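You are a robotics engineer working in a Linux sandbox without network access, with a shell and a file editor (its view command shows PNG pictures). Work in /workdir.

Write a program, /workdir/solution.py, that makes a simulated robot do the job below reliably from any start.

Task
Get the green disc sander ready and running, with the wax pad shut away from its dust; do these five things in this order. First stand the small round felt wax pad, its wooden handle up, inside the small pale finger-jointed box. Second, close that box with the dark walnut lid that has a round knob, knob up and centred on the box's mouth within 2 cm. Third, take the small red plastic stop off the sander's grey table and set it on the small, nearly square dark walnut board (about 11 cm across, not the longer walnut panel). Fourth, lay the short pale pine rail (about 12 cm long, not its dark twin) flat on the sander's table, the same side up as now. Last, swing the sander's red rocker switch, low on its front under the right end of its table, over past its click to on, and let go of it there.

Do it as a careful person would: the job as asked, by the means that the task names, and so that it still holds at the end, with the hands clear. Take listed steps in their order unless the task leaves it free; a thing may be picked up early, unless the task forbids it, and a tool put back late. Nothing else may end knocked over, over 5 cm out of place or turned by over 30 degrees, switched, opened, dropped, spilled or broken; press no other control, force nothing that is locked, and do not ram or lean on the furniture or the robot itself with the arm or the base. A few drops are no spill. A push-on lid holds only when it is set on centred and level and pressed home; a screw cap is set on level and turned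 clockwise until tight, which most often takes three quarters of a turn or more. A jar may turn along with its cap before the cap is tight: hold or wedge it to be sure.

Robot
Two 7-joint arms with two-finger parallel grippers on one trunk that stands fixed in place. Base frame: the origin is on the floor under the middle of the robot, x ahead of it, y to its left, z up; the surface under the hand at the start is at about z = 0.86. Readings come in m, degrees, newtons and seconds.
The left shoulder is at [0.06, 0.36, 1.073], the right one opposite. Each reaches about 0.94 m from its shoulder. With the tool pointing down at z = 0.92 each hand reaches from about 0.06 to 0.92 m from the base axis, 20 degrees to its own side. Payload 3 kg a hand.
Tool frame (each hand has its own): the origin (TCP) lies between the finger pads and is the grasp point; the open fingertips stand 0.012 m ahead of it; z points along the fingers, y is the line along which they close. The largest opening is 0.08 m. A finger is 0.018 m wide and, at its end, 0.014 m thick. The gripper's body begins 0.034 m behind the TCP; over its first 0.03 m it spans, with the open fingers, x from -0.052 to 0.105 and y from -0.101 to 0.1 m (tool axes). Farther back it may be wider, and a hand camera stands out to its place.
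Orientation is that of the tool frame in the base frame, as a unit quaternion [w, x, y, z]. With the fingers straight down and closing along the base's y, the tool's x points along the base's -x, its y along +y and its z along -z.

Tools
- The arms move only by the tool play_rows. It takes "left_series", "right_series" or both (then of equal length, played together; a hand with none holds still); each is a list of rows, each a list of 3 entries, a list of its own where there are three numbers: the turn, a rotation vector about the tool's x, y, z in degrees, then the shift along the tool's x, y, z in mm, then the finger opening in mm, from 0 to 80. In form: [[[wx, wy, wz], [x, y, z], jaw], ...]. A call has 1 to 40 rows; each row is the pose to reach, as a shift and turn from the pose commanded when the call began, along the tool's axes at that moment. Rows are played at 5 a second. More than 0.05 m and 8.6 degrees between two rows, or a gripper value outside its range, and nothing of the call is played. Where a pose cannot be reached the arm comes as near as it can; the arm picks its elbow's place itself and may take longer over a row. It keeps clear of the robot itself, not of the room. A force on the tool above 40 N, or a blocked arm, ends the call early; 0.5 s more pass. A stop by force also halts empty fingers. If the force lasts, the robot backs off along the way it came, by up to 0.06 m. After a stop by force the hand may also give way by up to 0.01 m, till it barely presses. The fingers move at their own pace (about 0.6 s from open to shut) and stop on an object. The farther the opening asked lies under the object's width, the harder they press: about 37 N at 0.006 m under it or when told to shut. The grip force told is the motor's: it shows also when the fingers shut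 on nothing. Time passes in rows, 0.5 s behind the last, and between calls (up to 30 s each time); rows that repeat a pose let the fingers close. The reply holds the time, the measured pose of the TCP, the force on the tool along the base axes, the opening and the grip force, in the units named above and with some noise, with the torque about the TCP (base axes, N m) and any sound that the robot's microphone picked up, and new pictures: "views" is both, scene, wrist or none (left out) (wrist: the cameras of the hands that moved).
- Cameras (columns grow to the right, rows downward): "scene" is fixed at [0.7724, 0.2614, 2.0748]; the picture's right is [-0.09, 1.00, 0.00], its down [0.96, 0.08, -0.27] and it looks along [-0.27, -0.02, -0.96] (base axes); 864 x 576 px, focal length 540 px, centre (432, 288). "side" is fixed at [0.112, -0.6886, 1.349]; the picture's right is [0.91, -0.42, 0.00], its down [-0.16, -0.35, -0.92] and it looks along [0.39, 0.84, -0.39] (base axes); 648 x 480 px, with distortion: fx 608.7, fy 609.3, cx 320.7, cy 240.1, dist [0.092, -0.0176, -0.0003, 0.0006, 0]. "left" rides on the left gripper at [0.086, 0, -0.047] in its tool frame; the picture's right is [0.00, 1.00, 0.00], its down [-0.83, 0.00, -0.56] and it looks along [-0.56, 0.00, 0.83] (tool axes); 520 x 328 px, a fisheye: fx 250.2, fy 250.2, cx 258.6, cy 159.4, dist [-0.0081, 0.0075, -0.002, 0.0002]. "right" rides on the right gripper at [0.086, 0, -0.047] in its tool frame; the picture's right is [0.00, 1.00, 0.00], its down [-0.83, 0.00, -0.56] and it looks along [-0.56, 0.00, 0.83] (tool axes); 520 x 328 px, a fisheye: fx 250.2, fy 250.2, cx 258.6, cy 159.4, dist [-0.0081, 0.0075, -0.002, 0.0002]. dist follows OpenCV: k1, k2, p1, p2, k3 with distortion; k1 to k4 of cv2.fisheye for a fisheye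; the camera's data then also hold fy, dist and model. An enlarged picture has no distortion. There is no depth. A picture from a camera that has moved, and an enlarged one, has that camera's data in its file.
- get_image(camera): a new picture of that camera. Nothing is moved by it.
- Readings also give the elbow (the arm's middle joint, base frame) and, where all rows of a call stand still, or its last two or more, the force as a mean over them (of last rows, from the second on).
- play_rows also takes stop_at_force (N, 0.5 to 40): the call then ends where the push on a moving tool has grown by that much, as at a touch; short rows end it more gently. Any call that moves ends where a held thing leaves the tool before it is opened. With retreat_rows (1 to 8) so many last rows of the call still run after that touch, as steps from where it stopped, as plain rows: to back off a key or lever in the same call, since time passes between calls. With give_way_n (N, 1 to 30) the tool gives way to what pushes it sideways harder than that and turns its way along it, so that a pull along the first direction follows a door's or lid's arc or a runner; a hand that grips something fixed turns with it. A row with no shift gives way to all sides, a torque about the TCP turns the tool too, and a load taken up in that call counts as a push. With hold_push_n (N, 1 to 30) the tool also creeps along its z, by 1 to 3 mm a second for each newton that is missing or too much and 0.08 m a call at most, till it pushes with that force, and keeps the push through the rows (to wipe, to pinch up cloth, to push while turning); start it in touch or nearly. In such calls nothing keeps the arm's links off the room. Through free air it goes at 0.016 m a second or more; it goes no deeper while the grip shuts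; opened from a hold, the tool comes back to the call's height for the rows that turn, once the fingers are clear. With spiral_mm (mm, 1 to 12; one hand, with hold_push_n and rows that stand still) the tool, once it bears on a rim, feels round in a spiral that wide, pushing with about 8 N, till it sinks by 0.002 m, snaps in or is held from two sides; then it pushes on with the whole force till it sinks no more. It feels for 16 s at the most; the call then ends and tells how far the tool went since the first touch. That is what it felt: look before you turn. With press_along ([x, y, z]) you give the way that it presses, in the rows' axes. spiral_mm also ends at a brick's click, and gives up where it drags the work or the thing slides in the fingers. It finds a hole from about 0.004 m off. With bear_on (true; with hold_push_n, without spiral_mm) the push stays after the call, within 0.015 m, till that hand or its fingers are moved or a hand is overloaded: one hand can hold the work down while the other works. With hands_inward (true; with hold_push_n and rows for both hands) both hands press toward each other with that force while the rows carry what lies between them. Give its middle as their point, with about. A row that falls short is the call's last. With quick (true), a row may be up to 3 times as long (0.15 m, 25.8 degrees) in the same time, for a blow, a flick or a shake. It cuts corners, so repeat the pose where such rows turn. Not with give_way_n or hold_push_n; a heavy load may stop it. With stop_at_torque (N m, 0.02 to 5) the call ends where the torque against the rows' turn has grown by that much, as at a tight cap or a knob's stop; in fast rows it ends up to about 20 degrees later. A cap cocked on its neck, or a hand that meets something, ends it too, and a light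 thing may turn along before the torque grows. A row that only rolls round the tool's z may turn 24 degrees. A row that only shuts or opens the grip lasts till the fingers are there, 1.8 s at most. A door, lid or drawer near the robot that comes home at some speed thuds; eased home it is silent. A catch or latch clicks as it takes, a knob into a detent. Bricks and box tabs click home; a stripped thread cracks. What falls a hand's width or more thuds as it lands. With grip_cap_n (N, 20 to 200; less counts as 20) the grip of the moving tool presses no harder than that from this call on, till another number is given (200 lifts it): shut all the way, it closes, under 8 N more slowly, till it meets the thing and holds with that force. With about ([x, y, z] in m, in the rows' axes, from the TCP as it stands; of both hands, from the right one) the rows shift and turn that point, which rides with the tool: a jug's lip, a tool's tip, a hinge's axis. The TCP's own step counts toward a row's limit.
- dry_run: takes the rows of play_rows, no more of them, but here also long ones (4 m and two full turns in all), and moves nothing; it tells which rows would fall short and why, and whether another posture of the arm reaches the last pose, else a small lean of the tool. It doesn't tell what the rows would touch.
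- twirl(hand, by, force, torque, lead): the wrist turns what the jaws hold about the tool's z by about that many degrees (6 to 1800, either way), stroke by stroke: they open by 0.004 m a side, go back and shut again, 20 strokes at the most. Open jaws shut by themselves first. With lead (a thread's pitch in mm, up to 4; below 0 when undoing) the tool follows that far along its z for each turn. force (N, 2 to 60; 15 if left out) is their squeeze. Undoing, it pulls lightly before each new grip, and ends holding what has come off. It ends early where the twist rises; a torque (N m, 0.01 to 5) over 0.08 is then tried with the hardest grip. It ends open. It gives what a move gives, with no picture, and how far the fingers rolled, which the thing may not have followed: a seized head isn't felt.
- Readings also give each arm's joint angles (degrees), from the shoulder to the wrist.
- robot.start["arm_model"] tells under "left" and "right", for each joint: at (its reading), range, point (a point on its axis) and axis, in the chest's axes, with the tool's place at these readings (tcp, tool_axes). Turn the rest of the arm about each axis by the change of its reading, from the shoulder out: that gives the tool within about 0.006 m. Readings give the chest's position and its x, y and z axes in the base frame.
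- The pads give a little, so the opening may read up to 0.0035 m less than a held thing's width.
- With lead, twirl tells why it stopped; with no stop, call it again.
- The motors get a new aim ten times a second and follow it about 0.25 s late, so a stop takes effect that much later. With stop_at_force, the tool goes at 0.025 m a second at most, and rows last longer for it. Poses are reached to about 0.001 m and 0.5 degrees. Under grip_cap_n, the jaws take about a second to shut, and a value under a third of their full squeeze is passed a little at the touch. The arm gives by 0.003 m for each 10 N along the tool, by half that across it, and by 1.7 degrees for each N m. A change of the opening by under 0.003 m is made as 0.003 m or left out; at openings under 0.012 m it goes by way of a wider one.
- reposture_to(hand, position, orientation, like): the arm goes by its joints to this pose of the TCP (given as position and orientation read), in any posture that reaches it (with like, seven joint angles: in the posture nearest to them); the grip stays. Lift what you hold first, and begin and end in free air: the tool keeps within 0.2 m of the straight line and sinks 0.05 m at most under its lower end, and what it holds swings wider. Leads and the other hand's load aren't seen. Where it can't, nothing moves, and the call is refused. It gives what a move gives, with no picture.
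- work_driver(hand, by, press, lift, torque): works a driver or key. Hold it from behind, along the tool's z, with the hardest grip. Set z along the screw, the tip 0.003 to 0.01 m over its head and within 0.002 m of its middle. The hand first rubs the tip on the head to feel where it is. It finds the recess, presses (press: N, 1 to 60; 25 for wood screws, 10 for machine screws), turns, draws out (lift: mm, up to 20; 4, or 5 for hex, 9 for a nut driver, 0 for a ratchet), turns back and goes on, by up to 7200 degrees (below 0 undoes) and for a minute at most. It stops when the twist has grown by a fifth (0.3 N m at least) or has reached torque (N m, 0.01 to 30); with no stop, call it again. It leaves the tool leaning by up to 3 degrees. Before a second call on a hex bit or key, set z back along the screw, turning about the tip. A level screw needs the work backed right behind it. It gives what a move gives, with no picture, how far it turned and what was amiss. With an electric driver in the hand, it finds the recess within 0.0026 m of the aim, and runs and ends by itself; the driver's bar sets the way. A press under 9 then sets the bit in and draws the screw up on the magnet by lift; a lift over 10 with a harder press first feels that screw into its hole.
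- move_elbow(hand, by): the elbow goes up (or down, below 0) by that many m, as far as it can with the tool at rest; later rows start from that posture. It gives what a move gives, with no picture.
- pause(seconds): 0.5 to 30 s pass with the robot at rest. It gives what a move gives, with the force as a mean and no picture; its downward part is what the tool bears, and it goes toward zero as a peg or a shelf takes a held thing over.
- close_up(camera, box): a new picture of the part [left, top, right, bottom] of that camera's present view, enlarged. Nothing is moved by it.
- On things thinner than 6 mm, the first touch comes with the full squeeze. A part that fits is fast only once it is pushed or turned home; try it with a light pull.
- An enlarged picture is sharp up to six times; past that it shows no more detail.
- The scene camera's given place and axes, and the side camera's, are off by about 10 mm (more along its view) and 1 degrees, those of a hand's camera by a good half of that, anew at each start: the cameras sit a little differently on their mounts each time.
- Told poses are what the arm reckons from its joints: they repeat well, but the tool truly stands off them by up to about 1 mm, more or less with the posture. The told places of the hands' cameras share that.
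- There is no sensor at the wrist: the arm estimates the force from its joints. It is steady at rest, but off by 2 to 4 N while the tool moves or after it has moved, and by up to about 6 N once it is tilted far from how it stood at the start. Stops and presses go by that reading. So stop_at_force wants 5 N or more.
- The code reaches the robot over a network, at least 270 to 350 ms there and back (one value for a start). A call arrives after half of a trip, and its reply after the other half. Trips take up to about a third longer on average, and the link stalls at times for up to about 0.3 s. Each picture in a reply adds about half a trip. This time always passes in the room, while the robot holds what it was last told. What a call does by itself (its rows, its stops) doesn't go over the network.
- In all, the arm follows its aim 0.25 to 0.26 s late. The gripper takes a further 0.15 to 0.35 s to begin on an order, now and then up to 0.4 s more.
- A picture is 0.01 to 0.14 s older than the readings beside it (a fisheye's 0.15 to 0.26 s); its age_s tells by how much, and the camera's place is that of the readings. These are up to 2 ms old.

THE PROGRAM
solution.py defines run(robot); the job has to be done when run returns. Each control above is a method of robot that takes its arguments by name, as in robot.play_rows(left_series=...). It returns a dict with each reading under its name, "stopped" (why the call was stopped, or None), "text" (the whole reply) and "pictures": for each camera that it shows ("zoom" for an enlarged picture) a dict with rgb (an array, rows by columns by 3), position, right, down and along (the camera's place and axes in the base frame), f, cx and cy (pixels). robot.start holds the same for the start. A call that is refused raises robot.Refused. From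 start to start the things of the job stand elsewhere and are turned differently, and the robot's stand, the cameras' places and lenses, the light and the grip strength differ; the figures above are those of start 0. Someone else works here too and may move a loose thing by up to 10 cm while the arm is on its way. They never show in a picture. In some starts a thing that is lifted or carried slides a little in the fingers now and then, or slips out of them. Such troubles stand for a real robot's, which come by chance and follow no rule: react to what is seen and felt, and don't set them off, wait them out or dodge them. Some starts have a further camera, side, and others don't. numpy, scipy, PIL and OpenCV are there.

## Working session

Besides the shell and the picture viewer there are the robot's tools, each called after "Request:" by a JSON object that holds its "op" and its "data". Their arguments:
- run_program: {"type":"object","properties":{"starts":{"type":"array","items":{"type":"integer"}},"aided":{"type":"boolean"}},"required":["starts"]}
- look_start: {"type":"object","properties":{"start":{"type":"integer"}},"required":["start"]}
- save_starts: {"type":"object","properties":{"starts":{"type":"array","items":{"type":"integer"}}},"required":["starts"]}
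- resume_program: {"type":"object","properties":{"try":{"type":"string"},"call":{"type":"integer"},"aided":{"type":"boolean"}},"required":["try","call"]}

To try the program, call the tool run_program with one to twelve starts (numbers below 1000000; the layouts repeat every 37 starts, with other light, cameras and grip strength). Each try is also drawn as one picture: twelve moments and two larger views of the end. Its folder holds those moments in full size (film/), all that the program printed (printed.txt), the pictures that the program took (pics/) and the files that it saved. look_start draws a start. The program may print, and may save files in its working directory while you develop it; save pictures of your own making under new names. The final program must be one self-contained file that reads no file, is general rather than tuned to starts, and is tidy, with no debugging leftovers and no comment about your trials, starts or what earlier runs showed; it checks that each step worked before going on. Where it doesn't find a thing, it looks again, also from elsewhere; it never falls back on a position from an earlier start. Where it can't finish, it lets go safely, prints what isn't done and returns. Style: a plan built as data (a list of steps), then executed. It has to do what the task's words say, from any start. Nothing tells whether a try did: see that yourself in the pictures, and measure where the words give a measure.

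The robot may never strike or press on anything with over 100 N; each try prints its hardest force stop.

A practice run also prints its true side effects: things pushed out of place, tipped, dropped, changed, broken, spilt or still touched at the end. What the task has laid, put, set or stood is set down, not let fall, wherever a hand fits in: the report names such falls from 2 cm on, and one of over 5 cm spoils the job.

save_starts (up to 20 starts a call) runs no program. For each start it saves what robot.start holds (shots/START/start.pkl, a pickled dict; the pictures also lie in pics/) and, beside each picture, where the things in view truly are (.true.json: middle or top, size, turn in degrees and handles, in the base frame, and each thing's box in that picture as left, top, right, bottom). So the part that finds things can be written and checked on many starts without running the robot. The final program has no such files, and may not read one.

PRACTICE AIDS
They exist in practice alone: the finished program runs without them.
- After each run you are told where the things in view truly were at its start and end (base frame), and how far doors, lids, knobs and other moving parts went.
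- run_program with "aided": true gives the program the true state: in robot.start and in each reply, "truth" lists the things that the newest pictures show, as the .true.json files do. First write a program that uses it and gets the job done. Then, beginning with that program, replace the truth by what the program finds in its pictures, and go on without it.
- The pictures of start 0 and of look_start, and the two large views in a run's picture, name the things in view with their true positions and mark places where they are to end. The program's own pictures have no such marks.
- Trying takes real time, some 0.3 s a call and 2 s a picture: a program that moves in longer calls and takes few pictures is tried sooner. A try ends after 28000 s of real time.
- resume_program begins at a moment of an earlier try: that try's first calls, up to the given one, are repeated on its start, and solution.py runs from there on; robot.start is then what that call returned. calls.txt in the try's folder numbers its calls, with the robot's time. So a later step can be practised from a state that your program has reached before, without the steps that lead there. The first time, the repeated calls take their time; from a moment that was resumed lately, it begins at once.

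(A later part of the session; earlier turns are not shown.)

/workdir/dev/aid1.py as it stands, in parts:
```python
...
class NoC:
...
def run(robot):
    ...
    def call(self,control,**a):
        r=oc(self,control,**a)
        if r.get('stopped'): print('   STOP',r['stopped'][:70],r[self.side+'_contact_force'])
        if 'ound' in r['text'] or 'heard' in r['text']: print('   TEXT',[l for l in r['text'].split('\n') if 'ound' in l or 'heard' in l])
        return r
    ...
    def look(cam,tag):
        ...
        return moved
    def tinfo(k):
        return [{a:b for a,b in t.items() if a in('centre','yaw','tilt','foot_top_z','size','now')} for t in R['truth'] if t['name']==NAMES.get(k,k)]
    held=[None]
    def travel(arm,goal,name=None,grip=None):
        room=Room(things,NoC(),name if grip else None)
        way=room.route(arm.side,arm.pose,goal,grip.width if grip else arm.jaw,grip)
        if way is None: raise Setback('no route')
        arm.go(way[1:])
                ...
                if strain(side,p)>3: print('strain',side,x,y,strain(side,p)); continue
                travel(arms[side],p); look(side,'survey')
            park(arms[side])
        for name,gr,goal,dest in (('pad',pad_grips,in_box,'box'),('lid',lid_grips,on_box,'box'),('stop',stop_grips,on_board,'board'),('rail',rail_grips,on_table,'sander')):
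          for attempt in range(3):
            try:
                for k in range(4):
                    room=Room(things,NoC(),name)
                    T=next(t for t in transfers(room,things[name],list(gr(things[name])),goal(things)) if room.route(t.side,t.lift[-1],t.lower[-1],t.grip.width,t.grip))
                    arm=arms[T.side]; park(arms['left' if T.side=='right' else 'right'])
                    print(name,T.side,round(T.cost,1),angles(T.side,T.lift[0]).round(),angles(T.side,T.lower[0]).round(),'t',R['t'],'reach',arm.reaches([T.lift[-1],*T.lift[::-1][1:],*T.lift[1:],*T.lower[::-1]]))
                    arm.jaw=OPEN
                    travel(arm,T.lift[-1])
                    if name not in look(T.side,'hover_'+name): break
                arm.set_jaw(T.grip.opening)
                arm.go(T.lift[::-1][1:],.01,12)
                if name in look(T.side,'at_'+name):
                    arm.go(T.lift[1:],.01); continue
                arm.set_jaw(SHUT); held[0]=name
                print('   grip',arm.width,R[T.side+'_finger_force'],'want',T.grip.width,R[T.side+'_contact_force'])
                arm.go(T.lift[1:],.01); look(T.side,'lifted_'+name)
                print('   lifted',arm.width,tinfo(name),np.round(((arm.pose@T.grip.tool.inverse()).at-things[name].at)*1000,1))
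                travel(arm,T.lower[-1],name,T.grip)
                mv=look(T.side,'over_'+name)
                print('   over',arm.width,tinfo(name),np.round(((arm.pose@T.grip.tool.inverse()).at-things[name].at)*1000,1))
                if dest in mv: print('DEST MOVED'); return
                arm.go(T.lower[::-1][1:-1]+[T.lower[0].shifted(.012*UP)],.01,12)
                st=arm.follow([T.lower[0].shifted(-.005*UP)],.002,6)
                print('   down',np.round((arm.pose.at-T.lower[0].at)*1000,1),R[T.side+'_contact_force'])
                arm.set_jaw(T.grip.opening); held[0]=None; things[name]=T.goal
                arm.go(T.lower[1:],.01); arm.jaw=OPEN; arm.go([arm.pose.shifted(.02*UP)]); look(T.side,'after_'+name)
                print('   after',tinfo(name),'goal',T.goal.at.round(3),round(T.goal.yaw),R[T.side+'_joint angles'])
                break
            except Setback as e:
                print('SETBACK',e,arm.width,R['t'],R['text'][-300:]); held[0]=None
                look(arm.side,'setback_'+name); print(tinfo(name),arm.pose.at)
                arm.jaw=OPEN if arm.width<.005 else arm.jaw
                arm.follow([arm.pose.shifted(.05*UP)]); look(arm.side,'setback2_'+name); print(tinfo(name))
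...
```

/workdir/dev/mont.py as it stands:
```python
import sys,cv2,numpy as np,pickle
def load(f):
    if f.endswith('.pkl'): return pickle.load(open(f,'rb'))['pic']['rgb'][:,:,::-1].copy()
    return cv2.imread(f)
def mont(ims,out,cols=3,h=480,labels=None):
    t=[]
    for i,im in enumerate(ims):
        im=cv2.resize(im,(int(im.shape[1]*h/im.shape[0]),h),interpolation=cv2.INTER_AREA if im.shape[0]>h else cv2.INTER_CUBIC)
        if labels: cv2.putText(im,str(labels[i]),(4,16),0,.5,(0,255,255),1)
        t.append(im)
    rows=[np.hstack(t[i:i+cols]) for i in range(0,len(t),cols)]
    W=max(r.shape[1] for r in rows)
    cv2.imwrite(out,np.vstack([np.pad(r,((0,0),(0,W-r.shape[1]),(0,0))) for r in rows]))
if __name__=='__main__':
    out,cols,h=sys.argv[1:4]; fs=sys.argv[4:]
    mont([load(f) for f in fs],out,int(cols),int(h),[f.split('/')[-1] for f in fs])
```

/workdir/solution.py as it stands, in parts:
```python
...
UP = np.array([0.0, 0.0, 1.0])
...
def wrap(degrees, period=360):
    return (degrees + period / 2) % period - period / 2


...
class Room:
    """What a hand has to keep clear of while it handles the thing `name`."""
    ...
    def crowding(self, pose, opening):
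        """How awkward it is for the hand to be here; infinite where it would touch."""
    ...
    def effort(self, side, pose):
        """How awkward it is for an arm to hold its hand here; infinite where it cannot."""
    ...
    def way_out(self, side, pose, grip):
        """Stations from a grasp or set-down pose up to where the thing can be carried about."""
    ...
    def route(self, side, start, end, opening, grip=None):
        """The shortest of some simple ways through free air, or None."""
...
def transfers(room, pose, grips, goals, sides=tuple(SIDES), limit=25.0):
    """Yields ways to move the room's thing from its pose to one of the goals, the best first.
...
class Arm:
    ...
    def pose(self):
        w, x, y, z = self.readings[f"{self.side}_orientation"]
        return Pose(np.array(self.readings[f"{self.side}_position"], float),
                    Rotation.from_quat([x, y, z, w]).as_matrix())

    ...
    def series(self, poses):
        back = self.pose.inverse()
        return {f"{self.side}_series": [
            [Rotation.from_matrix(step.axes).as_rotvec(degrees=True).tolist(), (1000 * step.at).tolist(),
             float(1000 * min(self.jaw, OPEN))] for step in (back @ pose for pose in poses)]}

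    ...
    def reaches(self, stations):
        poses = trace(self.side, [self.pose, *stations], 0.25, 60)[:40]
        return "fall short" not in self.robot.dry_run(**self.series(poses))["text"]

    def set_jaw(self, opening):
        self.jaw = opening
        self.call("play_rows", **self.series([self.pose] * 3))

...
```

Request:
{"op": "run_program", "data": {"starts": [0,4,21], "aided": true}}

```text
start 0: the program ran to its end; ended at 220 s after 112 calls; force stops 0; side effects: none; picture: runs/009_start0/film.png
truly, at the start (base frame, m): felt wax pad middle [0.477, 0.321, 0.885], turned -28.0 degrees; finger-jointed box top [0.7, 0.06, 0.865], turned -90.0 degrees; walnut box lid middle [0.291, -0.089, 0.877], turned -90.0 degrees; box mouth top [0.7, 0.06, 0.916], turned -90.0 degrees; red rail stop middle [0.765, 0.32, 0.985], turned -103.0 degrees; walnut blank middle [0.845, 0.576, 0.868], turned -50.0 degrees; pegged pine rail middle [0.525, 0.45, 0.871], turned 175.0 degrees; sander table top [0.746, 0.29, 0.97], turned -90.0 degrees; sander switch middle [0.793, 0.169, 0.908], turned to -11.0 degrees (shut -11.0, open 11.0); carver power button middle [0.555, -0.078, 0.911], slid to -0.0 (shut 0.0, open 0.002); head down button middle [0.532, -0.122, 0.911], slid to -0.0 (shut 0.0, open 0.002); head up button middle [0.575, -0.122, 0.911], slid to -0.0 (shut 0.0, open 0.002); carriage back button middle [0.532, -0.163, 0.911], slid to -0.0 (shut 0.0, open 0.002); carriage forward button middle [0.575, -0.163, 0.911], slid to -0.0 (shut 0.0, open 0.002); gantry return button middle [0.532, -0.204, 0.911], slid to -0.0 (shut 0.0, open 0.002); gantry away button middle [0.575, -0.204, 0.911], slid to -0.0 (shut 0.0, open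 0.002)
truly, at the end (base frame, m): felt wax pad middle [0.7, 0.059, 0.89], turned -60.0 degrees; walnut box lid middle [0.7, 0.06, 0.933], turned -90.0 degrees; box mouth top [0.7, 0.06, 0.916], turned -90.0 degrees; red rail stop middle [0.844, 0.576, 0.891], turned -85.0 degrees; walnut blank middle [0.845, 0.576, 0.868], turned -50.0 degrees; pegged pine rail middle [0.745, 0.255, 0.981], turned 69.0 degrees; sander table top [0.746, 0.29, 0.97], turned -90.0 degrees; sander switch middle [0.793, 0.169, 0.908], turned to 10.9 degrees (shut -11.0, open 11.0); oil dish middle [0.56, 0.58, 0.875], turned -82.0 degrees; sanding block middle [0.575, 0.685, 0.875], turned -19.0 degrees
truly, parts that move: sander switch turns from -11 (shut) to 11 (open) degrees: -11 at the start, -11 to 10.9 on the way, 10.9 at the end; carver power button slides from 0 (shut) to 2 (open) mm: -0 at the start, -0 to -0 on the way, -0 at the end; head down button slides from 0 (shut) to 2 (open) mm: -0 at the start, -0 to -0 on the way, -0 at the end; head up button slides from 0 (shut) to 2 (open) mm: -0 at the start, -0 to -0 on the way, -0 at the end; carriage back button slides from 0 (shut) to 2 (open) mm: -0 at the start, -0 to -0 on the way, -0 at the end; carriage forward button slides from 0 (shut) to 2 (open) mm: -0 at the start, -0 to -0 on the way, -0 at the end; gantry return button slides from 0 (shut) to 2 (open) mm: -0 at the start, -0 to -0 on the way, -0 at the end; gantry away button slides from 0 (shut) to 2 (open) mm: -0 at the start, -0 to -0 on the way, -0 at the end
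] t 86.5 reach True
   grip 0.0175 37.4 want 0.018 [-0.5, 0.1, 1.8]
   lifted 0.0175 [{'centre': [0.292, -0.089, 0.957], 'size': [0.15, 0.1, 0.034], 'yaw': -90.0, 'tilt': 0, 'foot_top_z': [0.939, 0.974]}] [-0.5 -0.5  1. ]
   over 0.0175 [{'centre': [0.7, 0.06, 0.979], 'size': [0.15, 0.1, 0.034], 'yaw': -90.0, 'tilt': 0, 'foot_top_z': [0.961, 0.996]}] [-0.2  0.4 -0.1]
   STOP stopped in row 10 (right hand): the force on the tool changed by as mu [-1.9, -1.0, 1.5]
   down [ 0.   0.  -0.2] [-1.9, -1.0, 1.5]
   after [{'centre': [0.7, 0.06, 0.933], 'size': [0.15, 0.1, 0.034], 'yaw': -90.0, 'tilt': 0, 'foot_top_z': [0.916, 0.95]}] goal [0.7   0.06  0.916] -90 [23.6, 47.7, 17.1, 57.6, -12.8, 76.7, 38.3]
stop left 6.0 [ -3. -30.  -0.] [  5. -30.   0.] t 127.2 reach True
   grip 0.0316 36.9 want 0.0363759970710647 [-0.5, -1.4, 0.9]
   lifted 0.0316 [{'centre': [0.763, 0.32, 1.029], 'size': [0.032, 0.028, 0.03], 'yaw': -92.0, 'tilt': 0, 'foot_top_z': [1.014, 1.044]}] [ 1.8 -0.1  0.8]
   over 0.0316 [{'centre': [0.844, 0.575, 0.955], 'size': [0.032, 0.028, 0.03], 'yaw': -85.0, 'tilt': 1, 'foot_top_z': [0.939, 0.97]}] [1.  0.2 0.6]
   STOP stopped in row 10 (left hand): the force on the tool changed by as muc [-0.9, -1.3, 2.1]
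   down [ 0.6 -0.2  0.4] [-0.9, -1.3, 2.1]
   after [{'centre': [0.844, 0.576, 0.891], 'size': [0.032, 0.028, 0.03], 'yaw': -85.0, 'tilt': 0, 'foot_top_z': [0.876, 0.906]}] goal [0.845 0.576 0.876] -95 [-12.6, 41.2, -3.8, 82.1, 16.3, 27.8, -22.3]
rail left 2.6 [-5. 20.  0.] [-111.   20.    0.] t 158.2 reach True
   grip 0.0446 37.4 want 0.045 [-2.0, 0.1, 1.1]
   lifted 0.0446 [{'centre': [0.524, 0.45, 0.951], 'size': [0.114, 0.045, 0.022], 'yaw': 175.0, 'tilt': 0, 'foot_top_z': [0.94, 0.962]}] [0.3 0.4 0.2]
   over 0.0446 [{'centre': [0.746, 0.257, 1.027], 'size': [0.114, 0.045, 0.022], 'yaw': 69.0, 'tilt': 0, 'foot_top_z': [1.016, 1.038]}] [ 0.5 -1.1  0.2]
   STOP stopped in row 9 (left hand): the force on the tool changed by as much [-1.4, -2.7, 3.0]
   down [-0.7 -0.7  0. ] [-1.4, -2.7, 3.0]
   after [{'centre': [0.745, 0.255, 0.981], 'size': [0.114, 0.045, 0.022], 'yaw': 69.0, 'tilt': 0, 'foot_top_z': [0.97, 0.992]}] goal [0.745 0.253 0.97 ] 69 [8.6, 25.0, 9.0, 88.5, -25.4, 67.4, -84.1]
switch left 0.0 [-92.  25.   9.] True
   push 0 [-0.5 -0.4 -0.1] [-4.2, 0.6, 1.5] [{'centre': [0.793, 0.169, 0.908], 'now': -9.1}]
   TEXT ['heard: click']
   push 0.002 [ 2.8 -0.4  0.7] [0.0, 0.3, 0.6] [{'centre': [0.793, 0.169, 0.908], 'now': 10.9}]
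219.7

start 4: the program ran to its end; ended at 236 s after 114 calls; force stops 0; side effects: none; picture: runs/009_start4/film.png
truly, at the start (base frame, m): felt wax pad middle [0.449, -0.142, 0.885], turned -3.0 degrees; finger-jointed box top [0.75, -0.24, 0.865], turned -90.0 degrees; walnut box lid middle [0.358, -0.316, 0.877], turned -90.0 degrees; box mouth top [0.75, -0.24, 0.916], turned -90.0 degrees; red rail stop middle [0.779, 0.073, 0.985], turned -177.0 degrees; walnut blank middle [0.928, 0.215, 0.868], turned 2.0 degrees; pegged pine rail middle [0.706, 0.175, 0.871], turned -157.0 degrees; sander table top [0.796, -0.01, 0.97], turned -90.0 degrees; sander switch middle [0.843, -0.131, 0.908], turned to -11.0 degrees (shut -11.0, open 11.0); carver power button middle [0.605, -0.378, 0.911], slid to -0.0 (shut 0.0, open 0.002); head down button middle [0.582, -0.422, 0.911], slid to -0.0 (shut 0.0, open 0.002); head up button middle [0.625, -0.422, 0.911], slid to -0.0 (shut 0.0, open 0.002); carriage back button middle [0.582, -0.463, 0.911], slid to -0.0 (shut 0.0, open 0.002); carriage forward button middle [0.625, -0.463, 0.911], slid to -0.0 (shut 0.0, open 0.002); finger-jointed box middle [0.75, -0.24, 0.89], turned -90.0 degrees; gantry return button middle [0.582, -0.504, 0.911], slid to -0.0 (shut 0.0, open 0.002)
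truly, at the end (base frame, m): felt wax pad middle [0.75, -0.241, 0.89], turned -30.0 degrees; walnut box lid middle [0.75, -0.241, 0.933], turned -90.0 degrees; box mouth top [0.75, -0.24, 0.916], turned -90.0 degrees; red rail stop middle [0.916, 0.218, 0.891], turned 167.0 degrees; walnut blank middle [0.928, 0.215, 0.868], turned 2.0 degrees; pegged pine rail middle [0.794, -0.05, 0.981], turned -110.0 degrees; sander table top [0.796, -0.01, 0.97], turned -90.0 degrees; sander switch middle [0.843, -0.131, 0.908], turned to 10.9 degrees (shut -11.0, open 11.0); gantry return button middle [0.582, -0.504, 0.911], slid to -0.0 (shut 0.0, open 0.002); carriage back button middle [0.582, -0.463, 0.911], slid to -0.0 (shut 0.0, open 0.002); gantry away button middle [0.625, -0.504, 0.911], slid to -0.0 (shut 0.0, open 0.002); head down button middle [0.582, -0.422, 0.911], slid to -0.0 (shut 0.0, open 0.002); carriage forward button middle [0.625, -0.463, 0.911], slid to -0.0 (shut 0.0, open 0.002)
truly, parts that move: sander switch turns from -11 (shut) to 11 (open) degrees: -11 at the start, -11 to 10.9 on the way, 10.9 at the end; carver power button slides from 0 (shut) to 2 (open) mm: -0 at the start, -0 to -0 on the way, -0 at the end; head down button slides from 0 (shut) to 2 (open) mm: -0 at the start, -0 to -0 on the way, -0 at the end; head up button slides from 0 (shut) to 2 (open) mm: -0 at the start, -0 to -0 on the way, -0 at the end; carriage back button slides from 0 (shut) to 2 (open) mm: -0 at the start, -0 to -0 on the way, -0 at the end; carriage forward button slides from 0 (shut) to 2 (open) mm: -0 at the start, -0 to -0 on the way, -0 at the end; gantry return button slides from 0 (shut) to 2 (open) mm: -0 at the start, -0 to -0 on the way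, -0 at the end; gantry away button slides from 0 (shut) to 2 (open) mm: -0 at the start, -0 to -0 on the way, -0 at the end
True
   grip 0.0174 42.1 want 0.018 [0.6, -0.7, -0.9]
   lifted 0.0174 [{'centre': [0.357, -0.317, 0.956], 'size': [0.15, 0.1, 0.034], 'yaw': -90.0, 'tilt': 0, 'foot_top_z': [0.939, 0.973]}] [0.3 0.7 0.7]
   over 0.0174 [{'centre': [0.75, -0.241, 0.978], 'size': [0.15, 0.1, 0.034], 'yaw': -90.0, 'tilt': 0, 'foot_top_z': [0.96, 0.995]}] [0.1 1.2 1.6]
   STOP stopped in row 7 (right hand): the force on the tool changed by as muc [-0.7, 0.0, -0.6]
   down [0.4 0.1 4.2] [-0.7, 0.0, -0.6]
   after [{'centre': [0.75, -0.241, 0.933], 'size': [0.15, 0.1, 0.034], 'yaw': -90.0, 'tilt': 0, 'foot_top_z': [0.916, 0.95]}] goal [ 0.75  -0.24   0.916] -90 [1.4, 38.3, 11.7, 70.9, -5.4, 81.3, 12.7]
stop left 3.5 [-177.   30.    0.] [-193.   30.    0.] t 119.6 reach False
   grip 0.0274 42.0 want 0.028 [1.5, -2.3, -0.4]
   lifted 0.0274 [{'centre': [0.778, 0.073, 1.03], 'size': [0.032, 0.028, 0.03], 'yaw': -177.0, 'tilt': 0, 'foot_top_z': [1.015, 1.045]}] [ 0.8 -0.5 -0.4]
   over 0.0274 [{'centre': [0.915, 0.218, 0.955], 'size': [0.032, 0.028, 0.03], 'yaw': 167.0, 'tilt': 1, 'foot_top_z': [0.94, 0.97]}] [ 1.2 -0.1  0.3]
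   STOP stopped in row 10 (left hand): the force on the tool changed by as muc [3.0, -1.8, 0.1]
   down [ 0.5 -0.5  0.2] [3.0, -1.8, 0.1]
   after [{'centre': [0.916, 0.218, 0.891], 'size': [0.032, 0.028, 0.03], 'yaw': 167.0, 'tilt': 0, 'foot_top_z': [0.876, 0.906]}] goal [0.916 0.217 0.876] 167 [-4.4, 58.2, 24.5, 56.2, -25.3, 39.5, -174.0]
rail right 2.9 [ 23. -10.   0.] [ 69. -10.   0.] t 164.9 reach True
   grip 0.0445 41.9 want 0.045 [0.0, -1.0, -0.9]
   lifted 0.0445 [{'centre': [0.706, 0.174, 0.95], 'size': [0.114, 0.045, 0.022], 'yaw': -157.0, 'tilt': 0, 'foot_top_z': [0.939, 0.961]}] [-0.4  1.   0.8]
   over 0.0445 [{'centre': [0.793, -0.051, 1.026], 'size': [0.114, 0.045, 0.022], 'yaw': -111.0, 'tilt': 1, 'foot_top_z': [1.014, 1.038]}] [0.  1.9 1.8]
   STOP stopped in row 10 (right hand): the force on the tool changed by as mu [-0.2, -0.4, 0.1]
   down [0.4 0.3 0.8] [-0.2, -0.4, 0.1]
   after [{'centre': [0.794, -0.05, 0.981], 'size': [0.114, 0.045, 0.022], 'yaw': -110.0, 'tilt': 0, 'foot_top_z': [0.97, 0.992]}] goal [ 0.795 -0.047  0.97 ] -111 [-1.4, 45.2, 34.3, 62.9, -17.4, 71.0, -41.6]
switch right 0.0 [-91.  25.  10.] False
   push 0 [-0.8 -0.1  0.5] [-1.9, -2.5, -0.6] [{'centre': [0.843, -0.131, 0.908], 'now': -8.8}]
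   TEXT ['heard: click']
   push 0.002 [ 2.6  0.7 -0.3] [0.5, -1.0, -2.3] [{'centre': [0.843, -0.131, 0.908], 'now': 10.9}]
235.2

start 21: the program ran to its end; ended at 237 s after 116 calls; force stops 0; side effects: none; picture: runs/009_start21/film.png
truly, at the start (base frame, m): felt wax pad middle [0.436, 0.007, 0.885], turned -179.0 degrees; finger-jointed box top [0.8, -0.09, 0.865], turned -90.0 degrees; walnut box lid middle [0.359, -0.256, 0.877], turned -90.0 degrees; box mouth top [0.8, -0.09, 0.916], turned -90.0 degrees; red rail stop middle [0.878, 0.105, 0.985], turned -60.0 degrees; walnut blank middle [0.961, 0.385, 0.868], turned 18.0 degrees; pegged pine rail middle [0.82, 0.316, 0.871], turned -10.0 degrees; sander table top [0.846, 0.14, 0.97], turned -90.0 degrees; sander switch middle [0.893, 0.019, 0.908], turned to -11.0 degrees (shut -11.0, open 11.0); carver power button middle [0.655, -0.228, 0.911], slid to -0.0 (shut 0.0, open 0.002); head down button middle [0.632, -0.272, 0.911], slid to -0.0 (shut 0.0, open 0.002); head up button middle [0.675, -0.272, 0.911], slid to -0.0 (shut 0.0, open 0.002); carriage back button middle [0.632, -0.313, 0.911], slid to -0.0 (shut 0.0, open 0.002); carriage forward button middle [0.675, -0.313, 0.911], slid to -0.0 (shut 0.0, open 0.002); gantry return button middle [0.632, -0.354, 0.911], slid to -0.0 (shut 0.0, open 0.002); gantry away button middle [0.675, -0.354, 0.911], slid to -0.0 (shut 0.0, open 0.002)
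truly, at the end (base frame, m): felt wax pad middle [0.8, -0.089, 0.89], turned 150.0 degrees; walnut box lid middle [0.801, -0.09, 0.935], turned 90.0 degrees; box mouth top [0.8, -0.09, 0.916], turned -90.0 degrees; red rail stop middle [0.939, 0.383, 0.891], turned -83.0 degrees; walnut blank middle [0.961, 0.385, 0.868], turned 18.0 degrees; pegged pine rail middle [0.845, 0.175, 0.981], turned -69.0 degrees; sander table top [0.846, 0.14, 0.97], turned -90.0 degrees; sander switch middle [0.893, 0.019, 0.908], turned to 10.9 degrees (shut -11.0, open 11.0)
truly, parts that move: sander switch turns from -11 (shut) to 11 (open) degrees: -11 at the start, -11 to 10.9 on the way, 10.9 at the end; carver power button slides from 0 (shut) to 2 (open) mm: -0 at the start, -0 to -0 on the way, -0 at the end; head down button slides from 0 (shut) to 2 (open) mm: -0 at the start, -0 to -0 on the way, -0 at the end; head up button slides from 0 (shut) to 2 (open) mm: -0 at the start, -0 to -0 on the way, -0 at the end; carriage back button slides from 0 (shut) to 2 (open) mm: -0 at the start, -0 to -0 on the way, -0 at the end; carriage forward button slides from 0 (shut) to 2 (open) mm: -0 at the start, -0 to -0 on the way, -0 at the end; gantry return button slides from 0 (shut) to 2 (open) mm: -0 at the start, -0 to -0 on the way, -0 at the end; gantry away button slides from 0 (shut) to 2 (open) mm: -0 at the start, -0 to -0 on the way, -0 at the end
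]
   lifted 0.0176 [{'centre': [0.358, -0.256, 0.956], 'size': [0.15, 0.1, 0.034], 'yaw': -90.0, 'tilt': 0, 'foot_top_z': [0.939, 0.974]}] [0.9 0.  0.8]
   over 0.0176 [{'centre': [0.8, -0.09, 0.977], 'size': [0.15, 0.1, 0.034], 'yaw': 90.0, 'tilt': 0, 'foot_top_z': [0.96, 0.994]}] [-0.3 -0.4  0.1]
   STOP stopped in row 9 (right hand): the force on the tool changed by as muc [1.0, -0.6, -0.4]
   down [0.9 0.2 3.6] [1.0, -0.6, -0.4]
   after [{'centre': [0.801, -0.09, 0.935], 'size': [0.15, 0.1, 0.034], 'yaw': 90.0, 'tilt': 3, 'foot_top_z': [0.916, 0.954]}] goal [ 0.8   -0.09   0.916] 90 [4.5, 46.7, 26.2, 64.3, -24.6, 64.7, -149.0]
stop left 15.6 [-180.   40.    0.] [-177.   40.    0.] t 127.3 reach True
   grip 0.0317 39.1 want 0.04171281292110204 [-0.6, 0.7, 1.5]
   lifted 0.0317 [{'centre': [0.845, 0.105, 1.03], 'size': [0.032, 0.028, 0.03], 'yaw': -86.0, 'tilt': 1, 'foot_top_z': [1.015, 1.045]}] [9.7 0.1 0.3]
   over 0.0317 [{'centre': [0.938, 0.384, 0.955], 'size': [0.032, 0.028, 0.03], 'yaw': -83.0, 'tilt': 1, 'foot_top_z': [0.939, 0.97]}] [9.5 1.5 0.9]
   STOP stopped in row 10 (left hand): the force on the tool changed by as muc [-1.1, -0.8, 2.9]
   down [-0.2 -0.4  0.3] [-1.1, -0.8, 2.9]
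   after_stop MOVED stop [-10.  -2.   0.] -26 t 162.9
   after [{'centre': [0.939, 0.383, 0.891], 'size': [0.032, 0.028, 0.03], 'yaw': -83.0, 'tilt': 0, 'foot_top_z': [0.876, 0.906]}] goal [0.949 0.385 0.876] -57 [-15.7, 59.6, 23.8, 58.0, -35.2, 27.5, -161.3]
rail left 3.0 [-10. -10.   0.] [-69. -10.   0.] t 162.9 reach True
   grip 0.0445 40.4 want 0.045 [-2.0, -0.6, -1.2]
   lifted 0.0445 [{'centre': [0.819, 0.316, 0.95], 'size': [0.114, 0.045, 0.022], 'yaw': -10.0, 'tilt': 0, 'foot_top_z': [0.939, 0.962]}] [0.8 0.4 0.9]
   over 0.0445 [{'centre': [0.845, 0.175, 1.025], 'size': [0.114, 0.045, 0.022], 'yaw': -69.0, 'tilt': 0, 'foot_top_z': [1.014, 1.036]}] [ 0.2 -0.   0.6]
   STOP stopped in row 9 (left hand): the force on the tool changed by as much [-1.4, -3.0, 0.7]
   down [ 0.3 -0.4  1. ] [-1.4, -3.0, 0.7]
   after [{'centre': [0.845, 0.175, 0.981], 'size': [0.114, 0.045, 0.022], 'yaw': -69.0, 'tilt': 0, 'foot_top_z': [0.97, 0.992]}] goal [0.845 0.177 0.97 ] -69 [1.6, 46.7, 13.2, 54.0, -1.1, 74.8, -58.2]
switch right 0.08 [ 84. -24. -47.] True
   push 0 [-0.3  0.1  0. ] [-2.0, 0.6, -2.9] [{'centre': [0.893, 0.019, 0.908], 'now': -1.8}]
   TEXT ['heard: click']
   push 0.002 [1.8 0.  0. ] [0.5, 1.3, -2.4] [{'centre': [0.893, 0.019, 0.908], 'now': 10.9}]
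236.6
```

```bash
cd /workdir; cat > dev/showlog.py <<'E'
import sys,pickle; sys.path.insert(0,'/workdir/dev')
from mont import mont
L=pickle.load(open(sys.argv[1]+'/log.pkl','rb')); pat=sys.argv[2].split(',')
L=[l for l in L if any(p in l['tag'] for p in pat)]
mont([l['pic']['rgb'][:,:,::-1].copy() for l in L],'/workdir/pics/a.png',int(sys.argv[3]),int(sys.argv[4]),[l['tag'] for l in L])
E
python3 dev/showlog.py runs/009_start4 hover,over,after,near 4 246
```

```text
(no output)
```

View /workdir/pics/a.png

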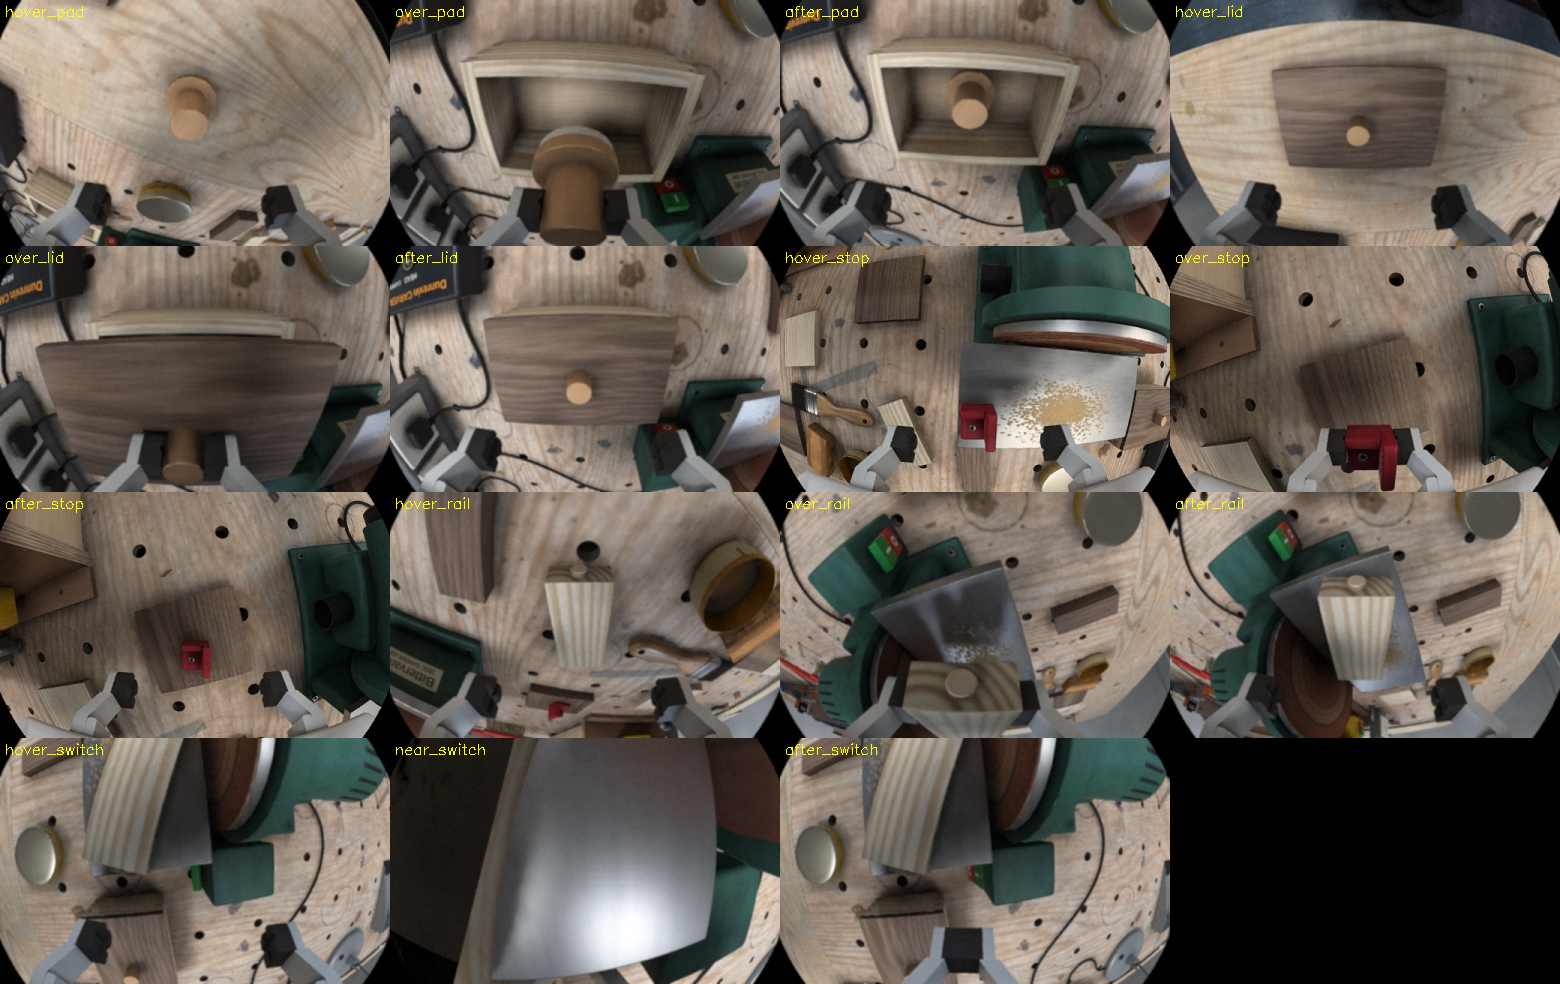

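```bash
cd /workdir; python3 - <<'E'
s=open('dev/aid1.py').read()
s=s.replace("LOG=[]","LOG=[]\n_f=open('detail.txt','w')\nsay=print\ndef print(*a):\n    say(*a,file=_f,flush=True)\n")
s=s.replace("""                if dest in mv: print('DEST MOVED'); return
""","""                if dest in mv:
                    print('DEST MOVED'); room=Room(things,NoC(),name)
                    best=min(((room.effort(T.side,g@T.grip.tool)+room.crowding(g@T.grip.tool,T.grip.opening)+c+abs(wrap(g.yaw-T.goal.yaw))/90,g) for g,c in goal(things)),key=lambda o:o[0])
                    T=replace(T,goal=best[1],lower=room.way_out(T.side,best[1]@T.grip.tool,T.grip)[1]); travel(arm,T.lower[-1],name,T.grip); look(T.side,'over2_'+name)
""")
s=s.replace("""                arm.set_jaw(T.grip.opening); held[0]=None;""","""                if name=='lid' and (arm.pose.at-T.lower[0].at)[2]>.002:
                    r=arm.call('play_rows',**arm.series([arm.pose]*3),hold_push_n=8,spiral_mm=4,press_along=(arm.pose.axes.T@-UP).tolist())
                    print('   SPIRAL',np.round((arm.pose.at-T.lower[0].at)*1000,1),r['text'][-350:].replace('\\n','|'))
                arm.set_jaw(T.grip.opening); held[0]=None;""")
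s=s.replace("""T=next(t for t in transfers(room,things[name],list(gr(things[name])),goal(things)) if room.route(t.side,t.lift[-1],t.lower[-1],t.grip.width,t.grip))
""","""T=next((t for t in transfers(room,things[name],list(gr(things[name])),goal(things)) if room.route(t.side,t.lift[-1],t.lower[-1],t.grip.width,t.grip)),None)
                    if T is None: print('NOPLAN',name); return
""")
s=s.replace(",'reach',arm.reaches([T.lift[-1],*T.lift[::-1][1:],*T.lift[1:],*T.lower[::-1]])","")
s=s.replace("def tinfo(k):\n        return [{a:b for a,b in t.items() if a in('centre','yaw','tilt','foot_top_z','size','now')}","def tinfo(k):\n        return [{a:b for a,b in t.items() if a in('centre','yaw','tilt','now')}")
open('dev/aid1.py','w').write(s)
E
cat src/[a-y]_*.py dev/aid1.py > solution.py; python3 -c "import solution"; rm -f detail.txt
```

```text
(no output)
```

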